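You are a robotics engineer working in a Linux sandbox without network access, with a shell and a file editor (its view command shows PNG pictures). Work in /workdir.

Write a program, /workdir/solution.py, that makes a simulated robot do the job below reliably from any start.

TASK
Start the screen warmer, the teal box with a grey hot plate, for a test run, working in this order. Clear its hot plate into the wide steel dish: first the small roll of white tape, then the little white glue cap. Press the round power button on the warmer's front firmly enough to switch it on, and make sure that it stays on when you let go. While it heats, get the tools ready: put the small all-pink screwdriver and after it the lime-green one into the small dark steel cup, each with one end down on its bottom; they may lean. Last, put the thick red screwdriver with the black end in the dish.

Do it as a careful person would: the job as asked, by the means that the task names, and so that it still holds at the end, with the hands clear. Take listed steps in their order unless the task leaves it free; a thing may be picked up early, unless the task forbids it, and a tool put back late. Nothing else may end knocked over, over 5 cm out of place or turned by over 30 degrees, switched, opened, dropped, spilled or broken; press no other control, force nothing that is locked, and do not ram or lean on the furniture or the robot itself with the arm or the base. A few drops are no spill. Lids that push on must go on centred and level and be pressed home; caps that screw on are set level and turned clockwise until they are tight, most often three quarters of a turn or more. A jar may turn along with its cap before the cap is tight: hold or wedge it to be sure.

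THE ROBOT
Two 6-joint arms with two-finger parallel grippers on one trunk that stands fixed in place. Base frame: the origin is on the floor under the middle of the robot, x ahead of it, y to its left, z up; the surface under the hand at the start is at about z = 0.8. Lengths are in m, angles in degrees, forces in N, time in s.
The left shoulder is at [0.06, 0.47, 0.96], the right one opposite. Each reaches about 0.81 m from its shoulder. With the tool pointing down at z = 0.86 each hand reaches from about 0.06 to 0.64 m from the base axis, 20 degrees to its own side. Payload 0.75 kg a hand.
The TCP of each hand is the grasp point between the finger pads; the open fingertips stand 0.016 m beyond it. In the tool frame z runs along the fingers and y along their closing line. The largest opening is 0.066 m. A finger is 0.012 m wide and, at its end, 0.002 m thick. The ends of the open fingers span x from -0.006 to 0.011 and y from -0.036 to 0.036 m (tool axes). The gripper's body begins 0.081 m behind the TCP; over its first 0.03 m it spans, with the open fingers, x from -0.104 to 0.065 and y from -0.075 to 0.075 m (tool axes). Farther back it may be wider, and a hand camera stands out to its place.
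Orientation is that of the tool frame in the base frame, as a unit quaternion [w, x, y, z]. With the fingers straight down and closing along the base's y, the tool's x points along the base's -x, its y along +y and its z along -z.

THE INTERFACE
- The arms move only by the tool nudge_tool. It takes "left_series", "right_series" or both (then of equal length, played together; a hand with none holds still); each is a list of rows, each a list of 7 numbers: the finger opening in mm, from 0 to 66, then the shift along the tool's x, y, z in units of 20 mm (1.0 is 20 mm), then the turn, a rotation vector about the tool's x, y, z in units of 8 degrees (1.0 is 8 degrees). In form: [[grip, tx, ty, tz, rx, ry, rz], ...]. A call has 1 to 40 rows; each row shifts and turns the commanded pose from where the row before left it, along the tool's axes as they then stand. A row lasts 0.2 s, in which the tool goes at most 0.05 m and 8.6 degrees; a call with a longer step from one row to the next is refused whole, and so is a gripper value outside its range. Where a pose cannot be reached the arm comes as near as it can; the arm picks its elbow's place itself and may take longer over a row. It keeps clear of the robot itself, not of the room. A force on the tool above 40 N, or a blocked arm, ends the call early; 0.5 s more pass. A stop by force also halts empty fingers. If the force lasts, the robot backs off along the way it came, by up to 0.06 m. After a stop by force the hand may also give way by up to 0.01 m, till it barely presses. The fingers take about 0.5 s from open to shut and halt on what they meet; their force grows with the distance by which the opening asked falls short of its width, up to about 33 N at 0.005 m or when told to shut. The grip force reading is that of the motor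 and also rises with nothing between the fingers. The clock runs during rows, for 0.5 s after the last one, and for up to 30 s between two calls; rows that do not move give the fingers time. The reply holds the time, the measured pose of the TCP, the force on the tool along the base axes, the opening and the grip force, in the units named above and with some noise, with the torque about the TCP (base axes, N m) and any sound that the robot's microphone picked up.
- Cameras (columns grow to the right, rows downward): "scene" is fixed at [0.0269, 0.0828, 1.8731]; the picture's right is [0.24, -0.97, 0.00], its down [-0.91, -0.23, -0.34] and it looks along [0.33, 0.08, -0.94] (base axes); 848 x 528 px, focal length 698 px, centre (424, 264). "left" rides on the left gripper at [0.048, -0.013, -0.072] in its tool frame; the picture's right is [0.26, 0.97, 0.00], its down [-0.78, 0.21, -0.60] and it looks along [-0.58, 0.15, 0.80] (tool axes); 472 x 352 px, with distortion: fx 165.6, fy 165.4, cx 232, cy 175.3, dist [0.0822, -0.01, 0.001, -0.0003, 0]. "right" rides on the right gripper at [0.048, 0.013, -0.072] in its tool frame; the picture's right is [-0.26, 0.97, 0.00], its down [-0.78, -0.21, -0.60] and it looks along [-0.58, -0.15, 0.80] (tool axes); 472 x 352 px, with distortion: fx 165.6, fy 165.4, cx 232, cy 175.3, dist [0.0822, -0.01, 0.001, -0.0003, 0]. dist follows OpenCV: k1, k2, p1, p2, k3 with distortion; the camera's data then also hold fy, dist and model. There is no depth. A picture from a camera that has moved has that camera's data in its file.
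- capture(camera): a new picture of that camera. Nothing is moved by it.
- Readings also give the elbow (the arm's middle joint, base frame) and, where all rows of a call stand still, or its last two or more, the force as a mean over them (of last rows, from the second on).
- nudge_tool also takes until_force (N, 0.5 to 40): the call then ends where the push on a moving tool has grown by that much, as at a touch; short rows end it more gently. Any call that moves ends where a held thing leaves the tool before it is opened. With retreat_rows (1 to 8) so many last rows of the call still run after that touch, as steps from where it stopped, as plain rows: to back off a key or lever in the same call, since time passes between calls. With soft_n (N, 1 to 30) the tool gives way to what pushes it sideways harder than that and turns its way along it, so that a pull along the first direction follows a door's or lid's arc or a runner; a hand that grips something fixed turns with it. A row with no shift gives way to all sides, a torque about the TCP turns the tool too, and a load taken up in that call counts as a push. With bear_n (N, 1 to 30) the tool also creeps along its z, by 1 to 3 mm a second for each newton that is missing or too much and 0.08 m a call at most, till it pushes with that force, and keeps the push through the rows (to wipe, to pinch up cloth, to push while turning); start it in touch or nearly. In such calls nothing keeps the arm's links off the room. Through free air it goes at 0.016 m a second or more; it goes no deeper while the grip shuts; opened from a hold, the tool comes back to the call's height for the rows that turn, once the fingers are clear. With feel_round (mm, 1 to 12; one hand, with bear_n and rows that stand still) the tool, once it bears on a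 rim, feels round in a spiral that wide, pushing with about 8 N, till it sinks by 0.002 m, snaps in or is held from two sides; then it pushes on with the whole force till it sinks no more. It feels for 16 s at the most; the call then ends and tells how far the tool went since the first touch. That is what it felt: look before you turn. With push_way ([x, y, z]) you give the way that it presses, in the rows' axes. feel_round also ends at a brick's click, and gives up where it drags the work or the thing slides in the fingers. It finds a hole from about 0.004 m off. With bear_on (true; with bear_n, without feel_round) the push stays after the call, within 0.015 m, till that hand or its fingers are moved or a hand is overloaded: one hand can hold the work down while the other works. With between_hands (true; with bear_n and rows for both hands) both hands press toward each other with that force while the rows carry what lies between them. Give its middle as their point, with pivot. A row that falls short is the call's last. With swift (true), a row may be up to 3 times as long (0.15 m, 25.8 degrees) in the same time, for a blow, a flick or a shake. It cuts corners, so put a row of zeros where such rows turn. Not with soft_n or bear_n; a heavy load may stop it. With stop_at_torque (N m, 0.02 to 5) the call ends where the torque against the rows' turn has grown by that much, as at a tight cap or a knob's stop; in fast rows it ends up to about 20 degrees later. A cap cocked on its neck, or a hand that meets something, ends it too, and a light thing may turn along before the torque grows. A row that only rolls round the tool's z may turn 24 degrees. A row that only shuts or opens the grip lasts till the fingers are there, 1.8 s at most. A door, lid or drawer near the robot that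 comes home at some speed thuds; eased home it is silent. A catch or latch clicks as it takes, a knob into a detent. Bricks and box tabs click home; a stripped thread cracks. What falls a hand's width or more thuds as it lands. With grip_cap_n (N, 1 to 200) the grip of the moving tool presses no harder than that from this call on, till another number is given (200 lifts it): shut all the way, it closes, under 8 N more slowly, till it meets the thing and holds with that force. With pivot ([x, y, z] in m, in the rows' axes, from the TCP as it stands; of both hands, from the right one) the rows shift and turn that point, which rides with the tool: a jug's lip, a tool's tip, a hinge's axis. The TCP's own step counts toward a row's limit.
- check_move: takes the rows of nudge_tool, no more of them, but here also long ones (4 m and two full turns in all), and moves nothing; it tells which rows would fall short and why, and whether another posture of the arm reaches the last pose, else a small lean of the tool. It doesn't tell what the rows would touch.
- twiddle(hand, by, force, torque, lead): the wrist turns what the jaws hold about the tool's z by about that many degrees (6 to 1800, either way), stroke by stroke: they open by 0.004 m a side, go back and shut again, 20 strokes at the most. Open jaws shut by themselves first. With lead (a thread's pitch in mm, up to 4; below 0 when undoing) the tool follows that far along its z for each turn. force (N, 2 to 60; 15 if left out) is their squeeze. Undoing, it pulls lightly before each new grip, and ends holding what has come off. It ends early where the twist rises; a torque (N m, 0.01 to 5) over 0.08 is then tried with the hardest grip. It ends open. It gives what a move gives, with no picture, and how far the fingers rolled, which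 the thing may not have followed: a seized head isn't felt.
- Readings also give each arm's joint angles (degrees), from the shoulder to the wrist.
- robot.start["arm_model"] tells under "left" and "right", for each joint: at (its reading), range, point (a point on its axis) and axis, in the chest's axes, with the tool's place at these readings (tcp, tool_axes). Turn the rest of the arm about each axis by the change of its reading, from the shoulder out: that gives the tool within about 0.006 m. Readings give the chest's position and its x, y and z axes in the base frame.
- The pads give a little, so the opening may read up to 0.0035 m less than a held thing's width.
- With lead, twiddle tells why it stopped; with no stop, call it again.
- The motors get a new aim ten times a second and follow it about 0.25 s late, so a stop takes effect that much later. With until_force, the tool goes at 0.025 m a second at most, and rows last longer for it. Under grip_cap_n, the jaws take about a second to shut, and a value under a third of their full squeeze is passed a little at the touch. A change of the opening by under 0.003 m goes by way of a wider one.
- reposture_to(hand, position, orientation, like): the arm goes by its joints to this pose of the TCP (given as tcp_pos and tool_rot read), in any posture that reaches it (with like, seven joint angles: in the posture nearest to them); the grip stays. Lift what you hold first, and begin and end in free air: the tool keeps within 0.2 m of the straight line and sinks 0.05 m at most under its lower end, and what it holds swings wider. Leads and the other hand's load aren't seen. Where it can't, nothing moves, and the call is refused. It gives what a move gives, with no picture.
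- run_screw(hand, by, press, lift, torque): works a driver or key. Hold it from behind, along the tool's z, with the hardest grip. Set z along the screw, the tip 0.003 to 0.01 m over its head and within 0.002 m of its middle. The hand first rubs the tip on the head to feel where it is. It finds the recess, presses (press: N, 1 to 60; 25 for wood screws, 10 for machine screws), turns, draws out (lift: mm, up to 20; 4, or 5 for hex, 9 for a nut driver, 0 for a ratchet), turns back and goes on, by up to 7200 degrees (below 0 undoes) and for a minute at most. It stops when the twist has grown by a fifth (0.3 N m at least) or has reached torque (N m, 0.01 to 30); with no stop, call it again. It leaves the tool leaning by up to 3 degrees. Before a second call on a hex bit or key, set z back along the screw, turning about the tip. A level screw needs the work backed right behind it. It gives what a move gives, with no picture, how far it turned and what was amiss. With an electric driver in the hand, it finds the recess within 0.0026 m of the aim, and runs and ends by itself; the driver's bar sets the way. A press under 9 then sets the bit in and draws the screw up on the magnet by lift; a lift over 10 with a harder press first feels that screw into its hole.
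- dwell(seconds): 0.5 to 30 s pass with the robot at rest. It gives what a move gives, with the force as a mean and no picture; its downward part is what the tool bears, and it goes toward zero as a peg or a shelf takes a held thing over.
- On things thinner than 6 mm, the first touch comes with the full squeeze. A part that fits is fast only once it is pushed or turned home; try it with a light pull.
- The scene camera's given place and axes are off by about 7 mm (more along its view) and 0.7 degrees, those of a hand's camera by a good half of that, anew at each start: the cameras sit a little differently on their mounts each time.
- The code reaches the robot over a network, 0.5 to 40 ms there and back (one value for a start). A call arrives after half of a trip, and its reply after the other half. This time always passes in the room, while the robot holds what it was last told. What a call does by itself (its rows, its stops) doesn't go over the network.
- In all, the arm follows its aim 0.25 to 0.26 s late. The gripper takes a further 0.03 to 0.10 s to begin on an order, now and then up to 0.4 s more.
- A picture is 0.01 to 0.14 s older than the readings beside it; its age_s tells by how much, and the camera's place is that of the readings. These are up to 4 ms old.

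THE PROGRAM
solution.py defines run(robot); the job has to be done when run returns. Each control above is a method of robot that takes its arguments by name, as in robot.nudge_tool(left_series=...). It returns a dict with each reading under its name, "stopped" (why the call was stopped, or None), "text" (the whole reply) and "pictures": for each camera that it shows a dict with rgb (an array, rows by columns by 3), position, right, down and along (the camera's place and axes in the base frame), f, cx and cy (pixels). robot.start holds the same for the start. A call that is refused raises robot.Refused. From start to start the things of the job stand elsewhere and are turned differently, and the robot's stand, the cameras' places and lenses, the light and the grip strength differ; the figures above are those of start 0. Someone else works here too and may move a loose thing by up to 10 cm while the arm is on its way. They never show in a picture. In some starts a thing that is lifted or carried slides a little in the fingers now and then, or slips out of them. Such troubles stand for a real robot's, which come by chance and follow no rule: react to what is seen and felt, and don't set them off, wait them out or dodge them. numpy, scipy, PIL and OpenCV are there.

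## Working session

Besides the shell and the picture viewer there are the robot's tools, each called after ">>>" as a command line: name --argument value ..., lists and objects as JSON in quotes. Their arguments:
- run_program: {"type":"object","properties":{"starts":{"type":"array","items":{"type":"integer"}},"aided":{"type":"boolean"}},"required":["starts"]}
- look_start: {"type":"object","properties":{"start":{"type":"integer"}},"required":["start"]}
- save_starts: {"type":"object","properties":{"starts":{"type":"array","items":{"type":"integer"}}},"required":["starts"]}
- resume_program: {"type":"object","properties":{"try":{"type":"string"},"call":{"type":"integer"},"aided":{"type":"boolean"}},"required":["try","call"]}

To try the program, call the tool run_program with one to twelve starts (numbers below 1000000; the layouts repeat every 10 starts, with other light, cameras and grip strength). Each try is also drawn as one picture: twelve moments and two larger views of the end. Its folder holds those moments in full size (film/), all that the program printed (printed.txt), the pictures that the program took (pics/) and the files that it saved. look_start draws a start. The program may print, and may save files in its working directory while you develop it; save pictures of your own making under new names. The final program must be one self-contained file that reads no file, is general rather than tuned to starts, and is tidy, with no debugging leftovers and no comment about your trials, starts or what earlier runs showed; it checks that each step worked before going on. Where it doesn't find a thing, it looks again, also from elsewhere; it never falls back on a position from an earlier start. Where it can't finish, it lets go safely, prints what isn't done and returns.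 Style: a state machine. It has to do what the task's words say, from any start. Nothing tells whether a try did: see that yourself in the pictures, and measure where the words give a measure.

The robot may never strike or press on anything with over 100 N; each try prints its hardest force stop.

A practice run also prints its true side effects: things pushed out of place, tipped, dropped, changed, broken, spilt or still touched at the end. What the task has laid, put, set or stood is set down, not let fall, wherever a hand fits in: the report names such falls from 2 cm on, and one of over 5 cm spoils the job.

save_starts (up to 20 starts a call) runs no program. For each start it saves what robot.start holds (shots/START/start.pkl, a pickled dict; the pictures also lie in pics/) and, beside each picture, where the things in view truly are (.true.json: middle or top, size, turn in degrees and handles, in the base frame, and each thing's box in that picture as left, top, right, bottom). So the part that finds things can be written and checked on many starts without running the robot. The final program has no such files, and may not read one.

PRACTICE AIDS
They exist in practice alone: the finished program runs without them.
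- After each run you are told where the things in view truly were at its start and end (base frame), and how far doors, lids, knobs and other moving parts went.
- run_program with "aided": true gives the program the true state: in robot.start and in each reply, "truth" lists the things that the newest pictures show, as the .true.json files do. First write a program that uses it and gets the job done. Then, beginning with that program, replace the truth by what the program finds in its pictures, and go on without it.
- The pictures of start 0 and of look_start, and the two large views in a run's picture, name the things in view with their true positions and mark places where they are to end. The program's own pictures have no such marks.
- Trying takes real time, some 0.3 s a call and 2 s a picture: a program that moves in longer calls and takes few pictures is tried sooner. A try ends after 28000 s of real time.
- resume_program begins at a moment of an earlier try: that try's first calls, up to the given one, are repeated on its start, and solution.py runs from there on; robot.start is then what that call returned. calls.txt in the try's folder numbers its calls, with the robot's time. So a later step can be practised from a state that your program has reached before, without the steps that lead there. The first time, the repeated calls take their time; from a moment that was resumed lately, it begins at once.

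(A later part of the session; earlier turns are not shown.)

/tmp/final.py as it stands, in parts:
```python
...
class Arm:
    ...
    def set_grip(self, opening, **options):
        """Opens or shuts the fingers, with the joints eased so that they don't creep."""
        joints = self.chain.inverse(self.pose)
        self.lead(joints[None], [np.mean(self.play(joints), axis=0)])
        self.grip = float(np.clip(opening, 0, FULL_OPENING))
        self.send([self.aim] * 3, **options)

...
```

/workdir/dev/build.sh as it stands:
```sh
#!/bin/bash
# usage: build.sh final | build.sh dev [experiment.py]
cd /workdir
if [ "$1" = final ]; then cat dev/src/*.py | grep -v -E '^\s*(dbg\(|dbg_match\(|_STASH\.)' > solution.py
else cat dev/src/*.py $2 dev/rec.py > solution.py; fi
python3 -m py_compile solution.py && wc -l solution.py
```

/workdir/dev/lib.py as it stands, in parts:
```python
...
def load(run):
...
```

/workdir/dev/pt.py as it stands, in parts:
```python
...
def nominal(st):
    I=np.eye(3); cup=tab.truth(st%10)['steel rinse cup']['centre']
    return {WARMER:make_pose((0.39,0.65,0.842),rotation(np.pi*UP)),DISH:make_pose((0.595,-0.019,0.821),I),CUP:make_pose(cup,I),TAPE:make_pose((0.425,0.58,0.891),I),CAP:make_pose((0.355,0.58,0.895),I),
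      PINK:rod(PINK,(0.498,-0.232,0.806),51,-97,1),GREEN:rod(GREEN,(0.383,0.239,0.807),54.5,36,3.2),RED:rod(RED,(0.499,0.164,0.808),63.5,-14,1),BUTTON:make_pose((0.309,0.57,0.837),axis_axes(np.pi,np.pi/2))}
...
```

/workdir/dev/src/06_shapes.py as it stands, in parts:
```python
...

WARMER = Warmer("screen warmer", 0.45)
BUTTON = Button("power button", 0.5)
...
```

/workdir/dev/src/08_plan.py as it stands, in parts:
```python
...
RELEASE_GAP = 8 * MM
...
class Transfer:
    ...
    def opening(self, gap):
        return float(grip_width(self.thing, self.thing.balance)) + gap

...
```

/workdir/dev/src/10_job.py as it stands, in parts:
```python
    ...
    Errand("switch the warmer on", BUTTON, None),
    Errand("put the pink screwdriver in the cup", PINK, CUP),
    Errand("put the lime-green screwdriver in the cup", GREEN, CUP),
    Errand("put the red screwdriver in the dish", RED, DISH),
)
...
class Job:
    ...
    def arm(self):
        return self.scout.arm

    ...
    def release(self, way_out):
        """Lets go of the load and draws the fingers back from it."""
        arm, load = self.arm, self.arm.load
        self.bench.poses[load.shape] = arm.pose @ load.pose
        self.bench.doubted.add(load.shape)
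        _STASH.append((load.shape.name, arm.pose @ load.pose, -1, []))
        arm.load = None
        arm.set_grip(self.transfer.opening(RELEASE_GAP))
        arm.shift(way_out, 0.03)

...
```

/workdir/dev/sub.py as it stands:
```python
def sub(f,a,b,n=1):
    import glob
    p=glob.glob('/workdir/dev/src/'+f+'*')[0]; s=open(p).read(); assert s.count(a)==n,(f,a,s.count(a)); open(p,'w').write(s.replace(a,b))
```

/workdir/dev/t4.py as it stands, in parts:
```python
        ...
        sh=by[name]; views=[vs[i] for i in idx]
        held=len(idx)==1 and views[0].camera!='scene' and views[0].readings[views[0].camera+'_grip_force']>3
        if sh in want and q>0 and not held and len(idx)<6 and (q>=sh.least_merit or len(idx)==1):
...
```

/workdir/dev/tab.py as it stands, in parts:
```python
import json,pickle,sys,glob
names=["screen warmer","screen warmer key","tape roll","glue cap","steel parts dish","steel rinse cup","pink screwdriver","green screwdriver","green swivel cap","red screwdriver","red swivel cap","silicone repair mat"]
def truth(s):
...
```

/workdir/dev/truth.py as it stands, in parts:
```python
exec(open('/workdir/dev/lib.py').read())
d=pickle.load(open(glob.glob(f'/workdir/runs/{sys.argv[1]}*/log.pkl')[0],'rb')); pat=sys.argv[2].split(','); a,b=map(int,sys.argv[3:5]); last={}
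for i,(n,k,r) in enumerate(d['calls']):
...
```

```bash
cd /workdir && cat dev/src/05*.py && cat dev/show.sh && bash dev/show.sh 018_start201 122 131 'zzzz' | cut -c1-200
```

```text
# -------------------------------------------------------------------------------- arms


def joint_path(waypoints, count):
    """Joint angles along straight lines between the waypoints, so many to each line."""
    lines = [np.linspace(a, b, count + 1)[1:] for a, b in zip(waypoints, waypoints[1:])]
    return np.vstack([waypoints[0], *lines])


class Rig:
    """The robot as a whole: its newest readings, its calibration, arms and cameras."""

    def __init__(self, robot):
        self.robot = robot
        self.readings = robot.start
        start = robot.start
        chest = make_pose(start["chest position"], np.transpose(start["chest axes"]))
        chains = {side: Chain(start["arm_model"][side], chest) for side in SIDES}
        self.calibration = Calibration(chains)
        self.arms = {side: Arm(self, side, chains[side]) for side in SIDES}

    def pause(self, seconds):
        self.readings = self.robot.dwell(seconds=seconds)

    def look(self, camera):
        """A new view in which the robot's own parts are masked."""
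        view = View(camera, self.robot.capture(camera=camera)["pictures"][camera])
        if camera in SIDES:
            view.joints = self.arms[camera].read_joints()
        view.pose = self.calibration.camera_pose(view)
        for side, arm in self.arms.items():
            if camera in (side, "scene"):
                for corners in arm.pieces(whole=camera == "scene"):
                    view.hide(corners, margin=3)
        return view


class Arm:
    """One arm. Poses and joint angles are true ones, unless their name says "read".

    Friction lets each joint trail its command within some play; the shoulder's grows with
    the lever that the arm's weight has. The lag is how far each is reckoned to trail now.
    """

    PLAY = np.array([0.08, 0.3, 0.37, 0.07, 0.15, 0.17]) * DEG
    PLAY_PER_LEVER = np.array([0, 3.0, 0, 0, 0, 0]) * DEG

    def __init__(self, rig, side, chain):
        self.rig = rig
        self.side = side
        self.chain = chain
        self.outward = 1 if side == "left" else -1
        self.grip = FULL_OPENING
        self.load = None
        self.aim = self.read_pose()
        self.lag = np.zeros(6)

    def reading(self, name):
        return np.array(self.rig.readings[f"{self.side}_{name}"], float)

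    def read_joints(self):
        return self.chain.angles(self.reading("joint angles"))

    def read_pose(self):
        axes = Rotation.from_quat(np.roll(self.reading("tool_rot"), -1)).as_matrix()
        return make_pose(self.reading("tcp_pos"), axes)

    @property
    def offsets(self):
        return self.rig.calibration.offsets(self.side)

    @property
    def joints(self):
        return self.read_joints() + self.offsets

    @property
    def pose(self):
        return self.rig.calibration.correction(self.side, self.read_joints()) @ self.read_pose()

    @property
    def opening(self):
        return float(self.reading("opening"))

    def holds(self):
        return self.opening > 2.5 * MM

    def station(self, swing, radius, height, turn, tilt):
        """A pose given about the shoulder, with its angles in degrees.

        Swing and turn count toward the arm's own side, the height from the table.
        """
        azimuth = swing * self.outward * DEG
        position = self.chain.shoulder + radius * level(azimuth)
        position[2] = NOMINAL_TABLE_Z + height
        return make_pose(position, tool_axes(azimuth + turn * self.outward * DEG, tilt * DEG))

    def pieces(self, whole):
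        """Convex bodies that cover the fingers or the whole arm."""
        hand = finger_pieces(self.opening) + [box_corners(box) for box in HAND_BOXES if whole]
        pieces = [carry(self.pose, corners) for corners in hand]
        if whole:
            joints = self.chain.frames(self.joints)[2][[1, 2, 4]]
            cube = box_corners([(-0.04, 0.04)] * 3)
            pieces += [np.vstack([a + cube, b + cube]) for a, b in zip(joints, joints[1:])]
        return pieces

    def play(self, joints):
        """The least and the most by which the joints can trail their commands while at rest."""
        lever = np.linalg.norm(self.chain.reach(self.chain.forward(joints))[:2])
        return -self.PLAY - lever * self.PLAY_PER_LEVER, self.PLAY

    def send(self, aims, **options):
        """Leads the commanded pose through these poses, one row each."""
        for first in range(0, len(aims), 40):
            poses = np.array([self.aim, *aims[first : first + 40]])
            steps = np.linalg.inv(poses[:-1]) @ poses[1:]
            grips = np.full(len(steps), self.grip / MM)
            turns = rotation_vector(steps[:, :3, :3]) / (8 * DEG)
            rows = np.column_stack([grips, steps[:, :3, 3] / 0.02, turns]).tolist()
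            reply = self.rig.robot.nudge_tool(**{f"{self.side}_series": rows}, **options)
            self.rig.readings = reply
            if reply["stopped"] or "out of reach" in reply["text"]:
                self.aim, self.lag = self.read_pose(), np.zeros(6)
                raise Setback(f"the {self.side} arm {reply['stopped'] or 'fell short of its aim'}")
            self.aim = poses[-1]

    def fold(self):
        """Brings an elbow that is about straight, or beyond, to the side that is planned for.

        With the wrist near its limit, only an elbow on that side gives the hand's pose.
        """
        joints = self.read_joints()
        if self.chain.bend(joints) < 6 * DEG:
            path = [self.chain.inverse(self.aim)]
            for bend in (0, 12 * DEG, 30 * DEG):
                joints[1:3] += np.array([-0.6, 1]) * (bend - self.chain.bend(joints))
                joints[4] = self.chain.limits[4, 1] - 2 * DEG
                path.append(joints.copy())
            self.send(list(self.chain.forward(joint_path(path, 4))))
            self.lag = np.zeros(6)
            dbg('folded', self.reading('joint angles'), joints / DEG)

    def lead(self, path, lags):
        """Moves the joints along the path, with commands that are ahead of it by the lags."""
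        aim = self.chain.inverse(self.aim)
        commands = aim + (path - self.chain.inverse(self.pose)) + (np.array(lags) - self.lag)
        aims = []
        for ends in zip([aim, *commands], commands):
            rows = self.rows_needed(difference(*self.chain.forward(np.array(ends))), 0.23)
            aims += list(self.chain.forward(joint_path(ends, int(rows) + 1)[1:]))
        self.send(aims + aims[-1:])
        self.lag = lags[-1]

    def follow(self, path):
        """Moves through these sets of joint angles, taking up a joint's play where it turns."""
        lags = [self.lag]
        for last, joints in zip([self.chain.inverse(self.pose), *path], path):
            lags.append(np.clip(lags[-1] + 20 * (joints - last), *self.play(joints)))
        self.lead(path, lags[1:])

    def set_grip(self, opening, **options):
        """Opens or shuts the fingers, with the joints eased so that they don't creep."""
        joints = self.chain.inverse(self.pose)
        self.lead(joints[None], [np.mean(self.play(joints), axis=0)])
        self.grip = float(np.clip(opening, 0, FULL_OPENING))
        self.send([self.aim] * 3, **options)

    @staticmethod
    def pace(rows):
        """The shares of a move at which its rows end, so that it starts and ends gently."""
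        count = max(int(np.ceil(rows)), 1)
        steps = np.r_[0.3, 0.65, np.ones(count - 1), 0.65, 0.3] if count > 2 else np.ones(count)
        return np.cumsum(steps) / steps.sum()

    @staticmethod
    def rows_needed(change, speed):
        distance, angle = np.linalg.norm(np.reshape(change, (2, 3)), axis=1)
        return max(distance / speed, angle / min(speed / 0.33, 40 * DEG)) / ROW_TIME

    def swing(self, waypoints, speed=0.2):
        """Moves through these sets of joint angles, turning all joints evenly between."""
        path = joint_path([self.chain.inverse(self.pose), *waypoints], 30)
        poses = self.chain.forward(path)
        rows = [self.rows_needed(difference(b, a), speed) for a, b in zip(poses, poses[1:])]
        rows = np.maximum(rows, np.abs(np.diff(path, axis=0))[:, :3].max(axis=1) / (5 * DEG))
        rows = np.cumsum([0.0, *rows])
        ends = self.pace(rows[-1]) * rows[-1]
        self.follow(np.transpose([np.interp(ends, rows, angles) for angles in path.T]))

    def slide(self, change, speed=0.05):
        """Shifts and turns the hand evenly, the TCP in a straight line."""
        shares = self.pace(self.rows_needed(change, speed))
        self.follow(self.chain.inverse(nudged(self.pose, shares[:, None] * change)))

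    def shift(self, way, speed=0.05):
        self.slide(np.r_[way, 0, 0, 0], speed)

    def rise(self, height):
        """Lifts the hand without stretching the arm any further."""
        pose, bend = self.pose, min(self.chain.bend(self.joints), EASY_BEND)
        self.slide(difference(self.chain.drawn_in(shifted(pose, height * UP), bend), pose))

    def steer(self, pose, speed=0.05, tries=3):
        """Moves straight to the pose and corrects what it misses; gives the distance left.

        The corrections are short, so the soft joints press only lightly on what is in the way.
        """
        for most in [np.inf] + [5 * MM] * (tries - 1):
            error = difference(pose, self.pose)
            distance, angle = np.linalg.norm(error.reshape(2, 3), axis=1)
            if distance < 2 * MM and angle < 1.2 * DEG:
                break
            self.slide(error * min(1, most / max(distance, MM)), speed)
            dbg('  step', difference(pose, self.pose)[:3] / MM, self.reading('force'))
        return np.linalg.norm(difference(pose, self.pose)[:3])

    def touch_down(self, pose):
        """Comes down to the pose, or eases off where it is held up; gives the height left."""
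        self.slide(difference(pose, self.pose), 0.02)
        height = self.pose[2, 3] - pose[2, 3]
        dbg('  touch', difference(pose, self.pose)[:3] / MM, self.reading('force'))
        if height > 1.5 * MM:
            joints = self.chain.inverse(shifted(self.pose, height * UP))
            self.lead(joints[None], [np.mean(self.play(joints), axis=0)])
            dbg('  eased', difference(pose, self.pose)[:3] / MM, self.reading('force'))
        return height


#!/bin/bash
# usage: show.sh run [from_call [to_call]]
f=$(ls /workdir/runs/$1*/dbg.txt | head -1)
awk -v a=${2:-40} -v b=${3:-99999} '{n=substr($1,2)+0} n>=a && n<=b' $f | sed -e 's/array(//g; s/  */ /g; s/\[ /[/g; s/ \]/]/g; s/; the commanded pose.*//; s/nudge_tool stopped//' -e 's/\(\.[0-9][0-9][0-9]\)[0-9]*/\1/g' | grep -v -E "${4:-XXXX}" | cut -c1-170
[122 301s] step [-0.194 1.051 -0.150] [4.1 -3. 5.5]
[123 303s] step [1.285 -0.968 1.464] [3.4 -3.9 4.]
[124 304s] step [0.760 0.594 -1.852] [-21.1 22. 2.5]
[125 305s] step [-0.690 -0.380 -0.323] [1.8 -2.9 4.9]
[126 307s] touch [-1.569 -0.781 0.954] [-19.5 22.1 3.4]
[129 312s] ===== CHECK glue cap
[129 312s] viewpoint left 0.03 [0.580 0.069 0.915] [0.190 -0.613 -0.766]
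[130 318s] moved left [0.580 0.069 0.915] [-1.428 0.184 -7.707 0.032 0.482 -0.318]
```

```bash
cd /workdir && python3 - <<'E'
import pickle,numpy as np
for s,a,b in ((201,124,130),(210,116,121),(212,116,121),(214,129,135),(215,116,121)):
    d=pickle.load(open(f'runs/018_start{s}/log.pkl','rb'))
    print(s)
    for i,(n,k,r) in enumerate(d['calls']):
        if a<=i+1<=b:
            rows=k.get('left_series')
            t={x['name']:x['centre'] for x in r.get('truth',[]) if x['name'] in('tape roll','glue cap')}
            print('  ',i+1,n,len(rows) if rows else '', round(rows[-1][0],1) if rows else '',{a:b for a,b in k.items() if 'series' not in a},np.round(r['left_tcp_pos'],4),r['left_opening'],r['left_force'],t, r.get('heard'))
E
```

```text
201
   124 nudge_tool 2 0.0 {} [ 0.5634 -0.028   0.8494] 0.0124 [-21.1, 22.0, 2.5] {'tape roll': [0.588, 0.003, 0.821], 'glue cap': [0.569, -0.026, 0.841]} None
   125 nudge_tool 2 0.0 {} [ 0.5648 -0.0271  0.8479] 0.0124 [1.8, -2.9, 4.9] {'tape roll': [0.588, 0.003, 0.821], 'glue cap': [0.571, -0.026, 0.84]} None
   126 nudge_tool 8 0.0 {} [ 0.5656 -0.0268  0.8334] 0.0124 [-19.5, 22.1, 3.4] {'tape roll': [0.588, 0.003, 0.821], 'glue cap': [0.571, -0.025, 0.825]} None
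   127 nudge_tool 2 0.0 {} [ 0.5659 -0.0268  0.8334] 0.0124 [8.8, -8.2, -1.0] {'tape roll': [0.588, 0.003, 0.821], 'glue cap': [0.572, -0.025, 0.825]} None
   128 nudge_tool 3 20.6 {} [ 0.5663 -0.0267  0.8342] 0.0203 [8.1, -6.6, -0.4] {'tape roll': [0.607, 0.024, 0.821], 'glue cap': [0.571, -0.025, 0.825]} None
   129 nudge_tool 13 20.6 {} [ 0.5502 -0.0166  0.8741] 0.0205 [19.5, -20.6, -5.1] {'tape roll': [0.608, 0.022, 0.821], 'glue cap': [0.571, -0.025, 0.825]} None
   130 nudge_tool 28 20.6 {} [0.5799 0.0689 0.9193] 0.0205 [-10.3, 6.8, 3.3] {'tape roll': [0.608, 0.022, 0.821], 'glue cap': [0.571, -0.025, 0.825]} None
210
   116 nudge_tool 8 0.0 {} [0.5965 0.014  0.8489] 0.0117 [-6.7, 5.2, 5.2] {'tape roll': [0.571, -0.014, 0.821], 'glue cap': [0.598, 0.007, 0.841]} None
   117 nudge_tool 8 0.0 {} [0.5987 0.0121 0.8368] 0.0117 [-24.0, 19.7, 4.6] {'tape roll': [0.571, -0.014, 0.821], 'glue cap': [0.6, 0.005, 0.829]} None
   118 nudge_tool 2 0.0 {} [0.5992 0.0123 0.8361] 0.0117 [17.6, -13.4, -0.9] {'tape roll': [0.571, -0.014, 0.821], 'glue cap': [0.601, 0.005, 0.828]} None
   119 nudge_tool 3 20.6 {} [0.598  0.0119 0.8353] 0.0207 [6.6, -5.0, -0.8] {'tape roll': [0.555, -0.035, 0.821], 'glue cap': [0.6, 0.006, 0.825]} None
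   120 nudge_tool 13 20.6 {} [0.585  0.0259 0.8793] 0.0207 [25.8, -17.6, -4.6] {'tape roll': [0.555, -0.035, 0.821], 'glue cap': [0.6, 0.006, 0.825]} None
   121 nudge_tool 29 20.6 {} [0.5821 0.0701 0.9223] 0.0207 [16.1, -9.8, -4.7] {'tape roll': [0.555, -0.035, 0.821], 'glue cap': [0.6, 0.006, 0.825]} None
212
   116 nudge_tool 2 0.0 {} [0.5951 0.0188 0.846 ] 0.0116 [-16.0, 13.7, 2.2] {'tape roll': [0.576, -0.013, 0.821], 'glue cap': [0.597, 0.015, 0.844]} None
   117 nudge_tool 8 0.0 {} [0.5941 0.0178 0.832 ] 0.0116 [6.7, -4.9, 5.3] {'tape roll': [0.576, -0.013, 0.821], 'glue cap': [0.596, 0.014, 0.83]} None
   118 nudge_tool 2 0.0 {} [0.5941 0.0173 0.8321] 0.0116 [2.6, -1.1, -0.6] {'tape roll': [0.576, -0.013, 0.821], 'glue cap': [0.596, 0.014, 0.83]} None
   119 nudge_tool 3 20.6 {} [0.5933 0.0163 0.8326] 0.0205 [0.8, -1.4, -0.6] {'tape roll': [0.557, -0.04, 0.821], 'glue cap': [0.596, 0.014, 0.825]} None
   120 nudge_tool 13 20.6 {} [0.5797 0.029  0.8725] 0.0208 [21.8, -17.6, -5.6] {'tape roll': [0.559, -0.04, 0.821], 'glue cap': [0.596, 0.014, 0.825]} None
   121 nudge_tool 28 20.6 {} [0.5788 0.0745 0.9189] 0.0208 [27.0, -15.0, -2.5] {'tape roll': [0.559, -0.04, 0.821], 'glue cap': [0.596, 0.014, 0.825]} None
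214
   129 nudge_tool 2 0.0 {} [ 0.5601 -0.0194  0.8469] 0.0125 [-22.1, 22.5, 2.2] {'tape roll': [0.586, 0.0, 0.821], 'glue cap': [0.561, -0.024, 0.841]} None
   130 nudge_tool 8 0.0 {} [ 0.5624 -0.0215  0.8353] 0.0125 [-10.6, 10.4, 3.7] {'tape roll': [0.586, 0.0, 0.821], 'glue cap': [0.563, -0.026, 0.83]} None
   131 nudge_tool 2 0.0 {} [ 0.5616 -0.0212  0.835 ] 0.0125 [-11.8, 9.7, -1.8] {'tape roll': [0.586, 0.0, 0.821], 'glue cap': [0.562, -0.026, 0.829]} None
   132 nudge_tool 2 0.0 {} [ 0.5615 -0.0211  0.8351] 0.0125 [-9.6, 9.1, -1.9] {'tape roll': [0.586, 0.0, 0.821], 'glue cap': [0.562, -0.026, 0.829]} None
   133 nudge_tool 3 20.6 {} [ 0.5625 -0.02    0.8356] 0.0202 [-11.5, 11.5, -0.2] {'tape roll': [0.617, 0.021, 0.822], 'glue cap': [0.562, -0.026, 0.825]} None
   134 nudge_tool 13 20.6 {} [ 0.5518 -0.0103  0.8811] 0.0204 [20.9, -20.7, -3.6] {'tape roll': [0.618, 0.02, 0.821], 'glue cap': [0.562, -0.026, 0.825]} None
   135 nudge_tool 28 20.6 {} [0.5755 0.0721 0.9151] 0.0204 [-2.4, 1.0, -6.1] {'tape roll': [0.618, 0.02, 0.821], 'glue cap': [0.562, -0.026, 0.825]} None
215
   116 nudge_tool 2 0.0 {} [0.5988 0.0139 0.8495] 0.0119 [-22.3, 17.7, 2.5] {'tape roll': [0.572, -0.013, 0.821], 'glue cap': [0.601, 0.008, 0.843]} None
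   117 nudge_tool 8 0.0 {} [0.5979 0.0131 0.8355] 0.0119 [1.4, -1.4, 5.2] {'tape roll': [0.572, -0.013, 0.821], 'glue cap': [0.6, 0.008, 0.828]} None
   118 nudge_tool 2 0.0 {} [0.5975 0.0133 0.8336] 0.0119 [1.3, -0.2, -3.1] {'tape roll': [0.572, -0.013, 0.821], 'glue cap': [0.6, 0.008, 0.827]} None
   119 nudge_tool 3 20.6 {} [0.5969 0.0121 0.8344] 0.0205 [8.6, -7.2, -2.4] {'tape roll': [0.571, -0.013, 0.822], 'glue cap': [0.599, 0.008, 0.825]} None
   120 nudge_tool 13 20.6 {} [0.5869 0.0248 0.8787] 0.0208 [22.6, -16.1, -5.9] {'tape roll': [0.571, -0.013, 0.821], 'glue cap': [0.6, 0.008, 0.825]} None
   121 nudge_tool 29 20.6 {} [0.5775 0.0734 0.9167] 0.0208 [5.4, -3.8, -7.2] {'tape roll': [0.571, -0.013, 0.821], 'glue cap': [0.6, 0.008, 0.825]} None
```

```bash
cd /workdir && python3 - <<'E'
exec(open('dev/sub.py').read())
sub('10','''        """Lets go of the load and draws the fingers back from it."""''','''        """Lets go of the load, gently lest a finger flick its neighbour, and draws back."""''')
sub('10','''        arm.set_grip(self.transfer.opening(RELEASE_GAP))
''','''        for gap in (RELEASE_GAP / 2, RELEASE_GAP):
            arm.set_grip(self.transfer.opening(gap))
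''')
E
bash dev/build.sh dev
cat > dev/ends.py <<'E'
# usage: ends.py RUNPREFIX ; (aided runs) jumps of things between calls while not in the hand, and the last true states
import pickle,glob,sys,numpy as np
N={'tape roll':'tape','glue cap':'cap','pink screwdriver':'pink','green screwdriver':'green','red screwdriver':'red','steel parts dish':'dish','steel rinse cup':'cup','screen warmer':'warmer'}
for f in sorted(glob.glob(f'/workdir/runs/{sys.argv[1]}*/log.pkl')):
    d=pickle.load(open(f,'rb')); last={}; first={}; ev=[]
    for i,(n,k,r) in enumerate(d['calls']):
        for t in r.get('truth',[]):
            if t['name'] not in N: continue
            nm=N[t['name']]; c=np.array(t['centre']); first.setdefault(nm,c)
            if nm in last:
                j,c0,held0,_=last[nm]
            held=any(0.0025<r.get(s+'_opening',1)<0.04 and r.get(s+'_grip_force',0)>5 and np.linalg.norm(c-r[s+'_tcp_pos'])<0.05 for s in('left','right'))
            if nm in last and not held:
                m=c-c0
                if (not held0 and np.linalg.norm(m)>0.0035) or (held0 and np.linalg.norm(m)>0.007): ev.append(f"{i+1}:{nm}{'*'*held0}{np.round(m*1000).astype(int).tolist()}".replace(' ',''))
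            last[nm]=(i,c,held,t.get('tilt'))
    print(f.split('/')[-2],' '.join(ev))
    if last:
        D=last['dish'][1]; C=last['cup'][1]
        print('    ',' '.join(f"{nm} r{np.linalg.norm((last[nm][1]-V)[:2])*1000:.0f} z{last[nm][1][2]:.3f}" for nm,V in(('tape',D),('cap',D),('pink',C),('green',C),('red',D)) if nm in last),'| moved',' '.join(f"{nm} {np.linalg.norm(last[nm][1]-first[nm])*1000:.0f}" for nm in('dish','cup','warmer')))
E
python3 dev/ends.py 018
```

```text
2365 solution.py
018_start201 128:tape*[19,21,0] 239:green*[-6,3,-9] 278:red*[1,0,-8]
     tape r44 z0.821 cap r25 z0.825 pink r15 z0.843 green r14 z0.845 red r20 z0.835 | moved dish 1 cup 0 warmer 0
018_start210 79:tape*[0,0,-8] 119:tape*[-16,-21,0] 228:pink[1,-5,1] 228:green*[8,-9,-10] 276:red*[4,-1,-16]
     tape r43 z0.821 cap r25 z0.825 pink r16 z0.843 green r14 z0.845 red r22 z0.835 | moved dish 1 cup 0 warmer 1
018_start212 77:tape*[0,-1,-10] 119:tape*[-19,-27,0] 225:pink[-2,4,0] 225:green*[1,14,-11] 266:red*[0,-3,-9]
     tape r43 z0.821 cap r32 z0.825 pink r16 z0.843 green r14 z0.845 red r17 z0.835 | moved dish 1 cup 0 warmer 0
018_start214 133:tape*[31,21,1] 194:pink*[2,-3,-7] 246:green*[7,0,-9] 288:red*[1,-2,-15]
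     tape r45 z0.821 cap r33 z0.825 pink r15 z0.843 green r13 z0.845 red r18 z0.835 | moved dish 1 cup 0 warmer 0
018_start215 226:green*[6,6,-12] 268:red*[1,-1,-13]
     tape r24 z0.821 cap r27 z0.825 pink r13 z0.843 green r14 z0.845 red r30 z0.835 | moved dish 1 cup 0 warmer 1
```

>>> run_program --starts '[216,217,218,219,223,231]' --aided true

```text
start 216: the program ran to its end; ended at 681 s after 301 calls; force stops 0; side effects: none; picture: runs/019_start216/film.png
truly, at the start (base frame, m): tape roll middle [0.425, 0.58, 0.891], turned -90.0 degrees; steel parts dish middle [0.595, -0.019, 0.821], turned -90.0 degrees; glue cap middle [0.355, 0.58, 0.895], turned -90.0 degrees; screen warmer key middle [0.313, 0.57, 0.837], slid to -0.0 (shut 0.0, open 0.002); pink screwdriver middle [0.498, -0.232, 0.806], turned 83.0 degrees; steel rinse cup middle [0.336, 0.089, 0.826], turned -140.0 degrees; green screwdriver middle [0.383, 0.239, 0.807], turned -144.0 degrees; red screwdriver middle [0.499, 0.164, 0.808], turned -104.0 degrees; bottle cap middle [0.36, -0.494, 0.98], turned -152.0 degrees; alcohol bottle middle [0.36, -0.494, 0.893], turned -152.0 degrees; microfibre cloth middle [0.438, -0.424, 0.805], its own corners [[0.376, -0.418, 0.803], [0.391, -0.463, 0.804], [0.496, -0.44, 0.806], [0.473, -0.374, 0.803]], 44% lying open; black wrapper middle [0.437, -0.499, 0.8], its own corners [[0.399, -0.48, 0.8], [0.409, -0.534, 0.8], [0.476, -0.518, 0.8], [0.465, -0.465, 0.801]], 100% lying open; camera module middle [0.475, -0.449, 0.806], turned -115.0 degrees; broad tweezer leg middle [0.362, -0.365, 0.81], turned to -0.0 degrees (shut 0.0, open 4.0); old battery middle [0.49, -0.432, 0.802], turned -124.0 degrees; broad tweezers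 middle [0.36, -0.367, 0.806], turned -125.0 degrees
truly, at the end (base frame, m): tape roll middle [0.575, -0.012, 0.821], turned 89.0 degrees; steel parts dish middle [0.594, -0.018, 0.821], turned -91.0 degrees; glue cap middle [0.6, 0.016, 0.825], turned -62.0 degrees; screen warmer key middle [0.313, 0.57, 0.837], slid to -0.0 (shut 0.0, open 0.002); pink screwdriver middle [0.349, 0.096, 0.843], turned -4.0 degrees; steel rinse cup middle [0.336, 0.089, 0.826], turned -140.0 degrees; green screwdriver middle [0.347, 0.081, 0.845], turned -78.0 degrees; red screwdriver middle [0.626, -0.018, 0.835], turned 59.0 degrees; bottle cap middle [0.36, -0.494, 0.98], turned -152.0 degrees; screen warmer middle [0.39, 0.65, 0.842], turned -90.0 degrees; alcohol bottle middle [0.36, -0.494, 0.893], turned -152.0 degrees; main board middle [0.35, -0.83, 0.801], turned -78.0 degrees; screen warmer cord middle [0.366, 0.913, 0.81]; red lead middle [0.476, -0.598, 0.805]; pliers middle [0.35, -0.958, 0.808], turned -10.0 degrees; black wrapper middle [0.437, -0.499, 0.8], its own corners [[0.399, -0.48, 0.8], [0.409, -0.534, 0.8], [0.476, -0.518, 0.8], [0.465, -0.465, 0.801]], 100% lying open
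truly, parts that move: screen warmer key slides from 0 (shut) to 2 (open) mm: -0 at the start, -0 to 1.5 on the way, -0 at the end; broad tweezer leg turns from 0 (shut) to 4 (open) degrees: -0 at the start, -0 to -0 on the way, -0 at the end; green swivel cap turns from 0 (shut) to 360 (open) degrees: 0 at the start, -2.6 to 0 on the way, -2.6 at the end; gold swivel cap turns from 0 (shut) to 360 (open) degrees: 0.1 at the start, 0.1 to 0.1 on the way, 0.1 at the end; red swivel cap turns from 0 (shut) to 360 (open) degrees: -0 at the start, -1.8 to 0.5 on the way, -1.8 at the end; fine tweezer leg turns from 0 (shut) to 6 (open) degrees: -0 at the start, -0 to -0 on the way, -0 at the end; pink swivel cap turns from 0 (shut) to 360 (open) degrees: -0 at the start, -2.6 to -0 on the way, -2.5 at the end; battery starter key slides from 0 (shut) to 2 (open) mm: -0 at the start, -0 to -0 on the way, -0 at the end
The job is done.

start 217: the program ran to its end; ended at 856 s after 357 calls; force stops 0; side effects: none; picture: runs/019_start217/film.png
truly, at the start (base frame, m): tape roll middle [0.425, 0.58, 0.891], turned -90.0 degrees; steel parts dish middle [0.595, -0.019, 0.821], turned -90.0 degrees; glue cap middle [0.355, 0.58, 0.895], turned -90.0 degrees; screen warmer key middle [0.313, 0.57, 0.837], slid to -0.0 (shut 0.0, open 0.002); pink screwdriver middle [0.498, -0.232, 0.806], turned 83.0 degrees; steel rinse cup middle [0.439, 0.065, 0.826], turned -120.0 degrees; green screwdriver middle [0.383, 0.239, 0.807], turned -144.0 degrees; red screwdriver middle [0.499, 0.164, 0.808], turned -104.0 degrees; bottle cap middle [0.36, -0.494, 0.98], turned -152.0 degrees; alcohol bottle middle [0.36, -0.494, 0.893], turned -152.0 degrees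; microfibre cloth middle [0.438, -0.424, 0.805], its own corners [[0.376, -0.418, 0.803], [0.391, -0.463, 0.804], [0.496, -0.44, 0.806], [0.473, -0.374, 0.803]], 44% lying open; black wrapper middle [0.437, -0.499, 0.8], its own corners [[0.399, -0.48, 0.8], [0.409, -0.534, 0.8], [0.476, -0.518, 0.8], [0.465, -0.465, 0.801]], 100% lying open; camera module middle [0.475, -0.449, 0.806], turned -115.0 degrees; broad tweezer leg middle [0.362, -0.365, 0.81], turned to -0.0 degrees (shut 0.0, open 4.0); old battery middle [0.49, -0.432, 0.802], turned -124.0 degrees; broad tweezers middle [0.36, -0.367, 0.806], turned -125.0 degrees
truly, at the end (base frame, m): tape roll middle [0.613, 0.024, 0.821], turned 92.0 degrees; steel parts dish middle [0.593, -0.016, 0.821], turned -87.0 degrees; glue cap middle [0.561, -0.022, 0.825], turned 72.0 degrees; screen warmer key middle [0.313, 0.57, 0.837], slid to -0.0 (shut 0.0, open 0.002); pink screwdriver middle [0.446, 0.077, 0.843], turned 100.0 degrees; steel rinse cup middle [0.439, 0.065, 0.826], turned -119.0 degrees; green screwdriver middle [0.431, 0.077, 0.845], turned -53.0 degrees; red screwdriver middle [0.615, -0.015, 0.835], turned -45.0 degrees; screen warmer middle [0.39, 0.65, 0.842], turned -90.0 degrees; alcohol bottle middle [0.36, -0.494, 0.893], turned -152.0 degrees; main board middle [0.35, -0.83, 0.801], turned -78.0 degrees; screen warmer cord middle [0.366, 0.913, 0.81]; red lead middle [0.476, -0.598, 0.805]; pliers middle [0.35, -0.958, 0.808], turned -10.0 degrees; black wrapper middle [0.437, -0.499, 0.8], its own corners [[0.399, -0.48, 0.8], [0.409, -0.534, 0.8], [0.476, -0.518, 0.8], [0.465, -0.465, 0.801]], 100% lying open
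truly, parts that move: screen warmer key slides from 0 (shut) to 2 (open) mm: -0 at the start, -0 to 1.5 on the way, -0 at the end; broad tweezer leg turns from 0 (shut) to 4 (open) degrees: -0 at the start, -0 to -0 on the way, -0 at the end; green swivel cap turns from 0 (shut) to 360 (open) degrees: 0 at the start, -3.5 to 4.5 on the way, -3.3 at the end; gold swivel cap turns from 0 (shut) to 360 (open) degrees: 0.1 at the start, 0.1 to 0.1 on the way, 0.1 at the end; red swivel cap turns from 0 (shut) to 360 (open) degrees: -0 at the start, -4.6 to 0.7 on the way, -4.6 at the end; fine tweezer leg turns from 0 (shut) to 6 (open) degrees: -0 at the start, -0 to -0 on the way, -0 at the end; pink swivel cap turns from 0 (shut) to 360 (open) degrees: -0 at the start, -2.6 to -0 on the way, -2.6 at the end; battery starter key slides from 0 (shut) to 2 (open) mm: -0 at the start, -0 to -0 on the way, -0 at the end
Setback while trying to put the lime-green screwdriver in the cup: the lime-green screwdriver is not seen resting in the steel cup
The job is done.

start 218: the program ran to its end; ended at 848 s after 368 calls; force stops 0; side effects: none; picture: runs/019_start218/film.png
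truly, at the start (base frame, m): tape roll middle [0.425, 0.58, 0.891], turned -90.0 degrees; steel parts dish middle [0.595, -0.019, 0.821], turned -90.0 degrees; glue cap middle [0.355, 0.58, 0.895], turned -90.0 degrees; screen warmer key middle [0.313, 0.57, 0.837], slid to -0.0 (shut 0.0, open 0.002); pink screwdriver middle [0.498, -0.232, 0.806], turned 83.0 degrees; steel rinse cup middle [0.383, 0.126, 0.826], turned -5.0 degrees; green screwdriver middle [0.383, 0.239, 0.807], turned -144.0 degrees; red screwdriver middle [0.499, 0.164, 0.808], turned -104.0 degrees; bottle cap middle [0.36, -0.494, 0.98], turned -152.0 degrees; alcohol bottle middle [0.36, -0.494, 0.893], turned -152.0 degrees; microfibre cloth middle [0.438, -0.424, 0.805], its own corners [[0.376, -0.418, 0.803], [0.391, -0.463, 0.804], [0.496, -0.44, 0.806], [0.473, -0.374, 0.803]], 44% lying open; black wrapper middle [0.437, -0.499, 0.8], its own corners [[0.399, -0.48, 0.8], [0.409, -0.534, 0.8], [0.476, -0.518, 0.8], [0.465, -0.465, 0.801]], 100% lying open; camera module middle [0.475, -0.449, 0.806], turned -115.0 degrees; broad tweezer leg middle [0.362, -0.365, 0.81], turned to -0.0 degrees (shut 0.0, open 4.0); old battery middle [0.49, -0.432, 0.802], turned -124.0 degrees; broad tweezers middle [0.36, -0.367, 0.806], turned -125.0 degrees
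truly, at the end (base frame, m): tape roll middle [0.569, -0.018, 0.821], turned 118.0 degrees; steel parts dish middle [0.594, -0.017, 0.821], turned -87.0 degrees; screen warmer key middle [0.313, 0.57, 0.837], slid to -0.0 (shut 0.0, open 0.002); pink screwdriver middle [0.395, 0.135, 0.843], turned 18.0 degrees; steel rinse cup middle [0.382, 0.126, 0.826], turned -6.0 degrees; green screwdriver middle [0.394, 0.119, 0.845], turned -74.0 degrees; red screwdriver middle [0.594, -0.047, 0.836], turned 139.0 degrees; bottle cap middle [0.36, -0.494, 0.98], turned -152.0 degrees; alcohol bottle middle [0.36, -0.494, 0.893], turned -152.0 degrees; screen warmer middle [0.39, 0.65, 0.842], turned -90.0 degrees; main board middle [0.35, -0.83, 0.801], turned -78.0 degrees; screen warmer cord middle [0.366, 0.913, 0.81]; red lead middle [0.476, -0.598, 0.805]; black wrapper middle [0.437, -0.499, 0.8], its own corners [[0.399, -0.48, 0.8], [0.409, -0.534, 0.8], [0.476, -0.518, 0.8], [0.465, -0.465, 0.801]], 100% lying open; pliers middle [0.35, -0.958, 0.808], turned -10.0 degrees
truly, parts that move: screen warmer key slides from 0 (shut) to 2 (open) mm: -0 at the start, -0 to 1.5 on the way, -0 at the end; broad tweezer leg turns from 0 (shut) to 4 (open) degrees: -0 at the start, -0 to -0 on the way, -0 at the end; green swivel cap turns from 0 (shut) to 360 (open) degrees: 0 at the start, -0.7 to 0 on the way, -0.4 at the end; gold swivel cap turns from 0 (shut) to 360 (open) degrees: 0.1 at the start, 0.1 to 0.1 on the way, 0.1 at the end; red swivel cap turns from 0 (shut) to 360 (open) degrees: -0 at the start, -0 to 4.3 on the way, 4.3 at the end; fine tweezer leg turns from 0 (shut) to 6 (open) degrees: -0 at the start, -0 to -0 on the way, -0 at the end; pink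 swivel cap turns from 0 (shut) to 360 (open) degrees: -0 at the start, -0 to 0.3 on the way, 0.3 at the end; battery starter key slides from 0 (shut) to 2 (open) mm: -0 at the start, -0 to -0 on the way, -0 at the end
Setback while trying to put the lime-green screwdriver in the cup: the lime-green screwdriver is not seen resting in the steel cup
The job is done.

start 219: the program ran to its end; ended at 771 s after 346 calls; force stops 0; side effects: none; picture: runs/019_start219/film.png
truly, at the start (base frame, m): tape roll middle [0.425, 0.58, 0.891], turned -90.0 degrees; steel parts dish middle [0.595, -0.019, 0.821], turned -90.0 degrees; glue cap middle [0.355, 0.58, 0.895], turned -90.0 degrees; screen warmer key middle [0.313, 0.57, 0.837], slid to -0.0 (shut 0.0, open 0.002); pink screwdriver middle [0.498, -0.232, 0.806], turned 83.0 degrees; steel rinse cup middle [0.354, 0.124, 0.826], turned -140.0 degrees; green screwdriver middle [0.383, 0.239, 0.807], turned -144.0 degrees; red screwdriver middle [0.499, 0.164, 0.808], turned -104.0 degrees; bottle cap middle [0.36, -0.494, 0.98], turned -152.0 degrees; alcohol bottle middle [0.36, -0.494, 0.893], turned -152.0 degrees; microfibre cloth middle [0.438, -0.424, 0.805], its own corners [[0.376, -0.418, 0.803], [0.391, -0.463, 0.804], [0.496, -0.44, 0.806], [0.473, -0.374, 0.803]], 44% lying open; black wrapper middle [0.437, -0.499, 0.8], its own corners [[0.399, -0.48, 0.8], [0.409, -0.534, 0.8], [0.476, -0.518, 0.8], [0.465, -0.465, 0.801]], 100% lying open; camera module middle [0.475, -0.449, 0.806], turned -115.0 degrees; broad tweezer leg middle [0.362, -0.365, 0.81], turned to -0.0 degrees (shut 0.0, open 4.0); old battery middle [0.49, -0.432, 0.802], turned -124.0 degrees;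 broad tweezers middle [0.36, -0.367, 0.806], turned -125.0 degrees
truly, at the end (base frame, m): tape roll middle [0.575, -0.015, 0.821], turned 95.0 degrees; steel parts dish middle [0.595, -0.019, 0.821], turned -90.0 degrees; glue cap middle [0.593, 0.012, 0.825], turned -17.0 degrees; screen warmer key middle [0.314, 0.57, 0.837], slid to -0.0 (shut 0.0, open 0.002); pink screwdriver middle [0.368, 0.125, 0.842], turned 35.0 degrees; steel rinse cup middle [0.354, 0.124, 0.826], turned -140.0 degrees; green screwdriver middle [0.358, 0.137, 0.845], turned 80.0 degrees; red screwdriver middle [0.619, -0.013, 0.835], turned -23.0 degrees; bottle cap middle [0.36, -0.494, 0.98], turned -152.0 degrees; screen warmer middle [0.391, 0.65, 0.842], turned -90.0 degrees; alcohol bottle middle [0.36, -0.494, 0.893], turned -152.0 degrees; main board middle [0.35, -0.83, 0.801], turned -78.0 degrees; screen warmer cord middle [0.365, 0.913, 0.81]; red lead middle [0.476, -0.598, 0.805]; black wrapper middle [0.437, -0.499, 0.8], its own corners [[0.399, -0.48, 0.8], [0.409, -0.534, 0.8], [0.476, -0.518, 0.8], [0.465, -0.465, 0.801]], 100% lying open; pliers middle [0.35, -0.958, 0.808], turned -10.0 degrees
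truly, parts that move: screen warmer key slides from 0 (shut) to 2 (open) mm: -0 at the start, -0 to 1.5 on the way, -0 at the end; broad tweezer leg turns from 0 (shut) to 4 (open) degrees: -0 at the start, -0 to -0 on the way, -0 at the end; gold swivel cap turns from 0 (shut) to 360 (open) degrees: 0.1 at the start, 0.1 to 0.1 on the way, 0.1 at the end; green swivel cap turns from 0 (shut) to 360 (open) degrees: 0 at the start, 0 to 0.7 on the way, 0.6 at the end; red swivel cap turns from 0 (shut) to 360 (open) degrees: -0 at the start, -1.8 to 8.2 on the way, -1.8 at the end; fine tweezer leg turns from 0 (shut) to 6 (open) degrees: -0 at the start, -0 to -0 on the way, -0 at the end; pink swivel cap turns from 0 (shut) to 360 (open) degrees: -0 at the start, -1.8 to -0 on the way, -1.8 at the end; battery starter key slides from 0 (shut) to 2 (open) mm: -0 at the start, -0 to -0 on the way, -0 at the end
Setback while trying to switch the warmer on: the warmer did not stay on
The job is done.

start 223: the program ran to its end; ended at 667 s after 290 calls; force stops 0; side effects: none; picture: runs/019_start223/film.png
truly, at the start (base frame, m): tape roll middle [0.425, 0.58, 0.891], turned -90.0 degrees; steel parts dish middle [0.595, -0.019, 0.821], turned -90.0 degrees; glue cap middle [0.355, 0.58, 0.895], turned -90.0 degrees; screen warmer key middle [0.313, 0.57, 0.837], slid to -0.0 (shut 0.0, open 0.002); pink screwdriver middle [0.498, -0.232, 0.806], turned 83.0 degrees; steel rinse cup middle [0.374, 0.125, 0.826], turned 124.0 degrees; green screwdriver middle [0.383, 0.239, 0.807], turned -144.0 degrees; red screwdriver middle [0.499, 0.163, 0.808], turned -104.0 degrees; screen film middle [0.344, -0.078, 0.811], turned -172.0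 degrees; opened phone middle [0.344, -0.075, 0.807], turned 8.0 degrees; green swivel cap middle [0.336, 0.204, 0.81], turned to 0.0 degrees (shut 0.0, open 360.0); speaker mesh middle [0.323, -0.188, 0.803], turned -142.0 degrees; silicone repair mat middle [0.378, -0.163, 0.802], turned -90.0 degrees; phone back cover middle [0.48, -0.077, 0.808], turned 94.0 degrees; red swivel cap middle [0.43, 0.18, 0.809], turned to -0.0 degrees (shut 0.0, open 360.0); sim card middle [0.471, -0.163, 0.803], turned -101.0 degrees
truly, at the end (base frame, m): tape roll middle [0.596, 0.011, 0.821], turned 68.0 degrees; steel parts dish middle [0.594, -0.018, 0.821], turned -91.0 degrees; glue cap middle [0.57, -0.025, 0.825], turned -121.0 degrees; screen warmer key middle [0.313, 0.57, 0.837], slid to -0.0 (shut 0.0, open 0.002); pink screwdriver middle [0.389, 0.127, 0.843], turned 34.0 degrees; steel rinse cup middle [0.374, 0.125, 0.826], turned 124.0 degrees; green screwdriver middle [0.379, 0.138, 0.845], turned 112.0 degrees; red screwdriver middle [0.621, -0.019, 0.835], turned 67.0 degrees; alcohol bottle middle [0.36, -0.494, 0.893], turned -152.0 degrees; screen warmer middle [0.39, 0.65, 0.842], turned -90.0 degrees; main board middle [0.35, -0.83, 0.801], turned -78.0 degrees; screen warmer cord middle [0.366, 0.912, 0.81]; red lead middle [0.476, -0.598, 0.805]; pliers middle [0.349, -0.958, 0.808], turned -10.0 degrees; black wrapper middle [0.437, -0.499, 0.8], its own corners [[0.398, -0.48, 0.8], [0.409, -0.534, 0.8], [0.476, -0.518, 0.8], [0.465, -0.465, 0.801]], 100% lying open
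truly, parts that move: screen warmer key slides from 0 (shut) to 2 (open) mm: -0 at the start, -0 to 1.5 on the way, -0 at the end; green swivel cap turns from 0 (shut) to 360 (open) degrees: 0 at the start, -0.5 to 0 on the way, -0.4 at the end; red swivel cap turns from 0 (shut) to 360 (open) degrees: -0 at the start, -3.8 to 7.3 on the way, -3.8 at the end; gold swivel cap turns from 0 (shut) to 360 (open) degrees: 0.1 at the start, 0.1 to 0.1 on the way, 0.1 at the end; broad tweezer leg turns from 0 (shut) to 4 (open) degrees: -0 at the start, -0 to -0 on the way, -0 at the end; fine tweezer leg turns from 0 (shut) to 6 (open) degrees: -0 at the start, -0 to -0 on the way, -0 at the end; pink swivel cap turns from 0 (shut) to 360 (open) degrees: -0 at the start, -0 to 1.7 on the way, 1.7 at the end; battery starter key slides from 0 (shut) to 2 (open) mm: -0 at the start, -0 to -0 on the way, -0 at the end
The job is done.

start 231: the program ran to its end; ended at 687 s after 308 calls; force stops 0; side effects: none; picture: runs/019_start231/film.png
truly, at the start (base frame, m): tape roll middle [0.425, 0.58, 0.891], turned -90.0 degrees; steel parts dish middle [0.595, -0.019, 0.821], turned -90.0 degrees; glue cap middle [0.355, 0.58, 0.895], turned -90.0 degrees; screen warmer key middle [0.313, 0.57, 0.837], slid to -0.0 (shut 0.0, open 0.002); pink screwdriver middle [0.498, -0.232, 0.806], turned 83.0 degrees; steel rinse cup middle [0.426, 0.064, 0.826], turned 59.0 degrees; green screwdriver middle [0.383, 0.239, 0.807], turned -144.0 degrees; red screwdriver middle [0.499, 0.163, 0.808], turned -104.0 degrees; screen film middle [0.344, -0.078, 0.811], turned -172.0 degrees; opened phone middle [0.344, -0.075, 0.807], turned 8.0 degrees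; pry pick middle [0.371, -0.057, 0.802], turned -80.0 degrees; green swivel cap middle [0.336, 0.204, 0.81], turned to 0.0 degrees (shut 0.0, open 360.0); speaker mesh middle [0.323, -0.188, 0.803], turned -142.0 degrees; silicone repair mat middle [0.378, -0.163, 0.802], turned -90.0 degrees; phone back cover middle [0.48, -0.077, 0.808], turned 94.0 degrees; red swivel cap middle [0.43, 0.18, 0.809], turned to -0.0 degrees (shut 0.0, open 360.0)
truly, at the end (base frame, m): tape roll middle [0.59, 0.003, 0.821], turned 115.0 degrees; steel parts dish middle [0.595, -0.019, 0.821], turned -90.0 degrees; glue cap middle [0.564, -0.026, 0.825], turned 67.0 degrees; screen warmer key middle [0.313, 0.57, 0.837], slid to -0.0 (shut 0.0, open 0.002); pink screwdriver middle [0.421, 0.077, 0.843], turned 62.0 degrees; steel rinse cup middle [0.426, 0.064, 0.826], turned 59.0 degrees; green screwdriver middle [0.437, 0.073, 0.846], turned 42.0 degrees; red screwdriver middle [0.581, -0.042, 0.835], turned 119.0 degrees; bottle cap middle [0.36, -0.494, 0.98], turned -152.0 degrees; screen warmer middle [0.39, 0.65, 0.842], turned -90.0 degrees; alcohol bottle middle [0.36, -0.494, 0.893], turned -152.0 degrees; main board middle [0.35, -0.83, 0.801], turned -78.0 degrees; screen warmer cord middle [0.366, 0.912, 0.81]; red lead middle [0.476, -0.598, 0.805]; pliers middle [0.349, -0.958, 0.808], turned -10.0 degrees; black wrapper middle [0.437, -0.499, 0.8], its own corners [[0.398, -0.48, 0.8], [0.409, -0.534, 0.8], [0.476, -0.518, 0.8], [0.465, -0.465, 0.801]], 100% lying open
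truly, parts that move: screen warmer key slides from 0 (shut) to 2 (open) mm: -0 at the start, -0 to 1.5 on the way, -0 at the end; green swivel cap turns from 0 (shut) to 360 (open) degrees: 0 at the start, -5.2 to 0 on the way, -5.2 at the end; red swivel cap turns from 0 (shut) to 360 (open) degrees: -0 at the start, -1.9 to 1.5 on the way, 1.5 at the end; gold swivel cap turns from 0 (shut) to 360 (open) degrees: 0.1 at the start, 0.1 to 0.1 on the way, 0.1 at the end; broad tweezer leg turns from 0 (shut) to 4 (open) degrees: -0 at the start, -0 to -0 on the way, -0 at the end; fine tweezer leg turns from 0 (shut) to 6 (open) degrees: -0 at the start, -0 to -0 on the way, -0 at the end; pink swivel cap turns from 0 (shut) to 360 (open) degrees: -0 at the start, -3.1 to -0 on the way, -3.1 at the end; battery starter key slides from 0 (shut) to 2 (open) mm: -0 at the start, -0 to -0 on the way, -0 at the end
The job is done.
```

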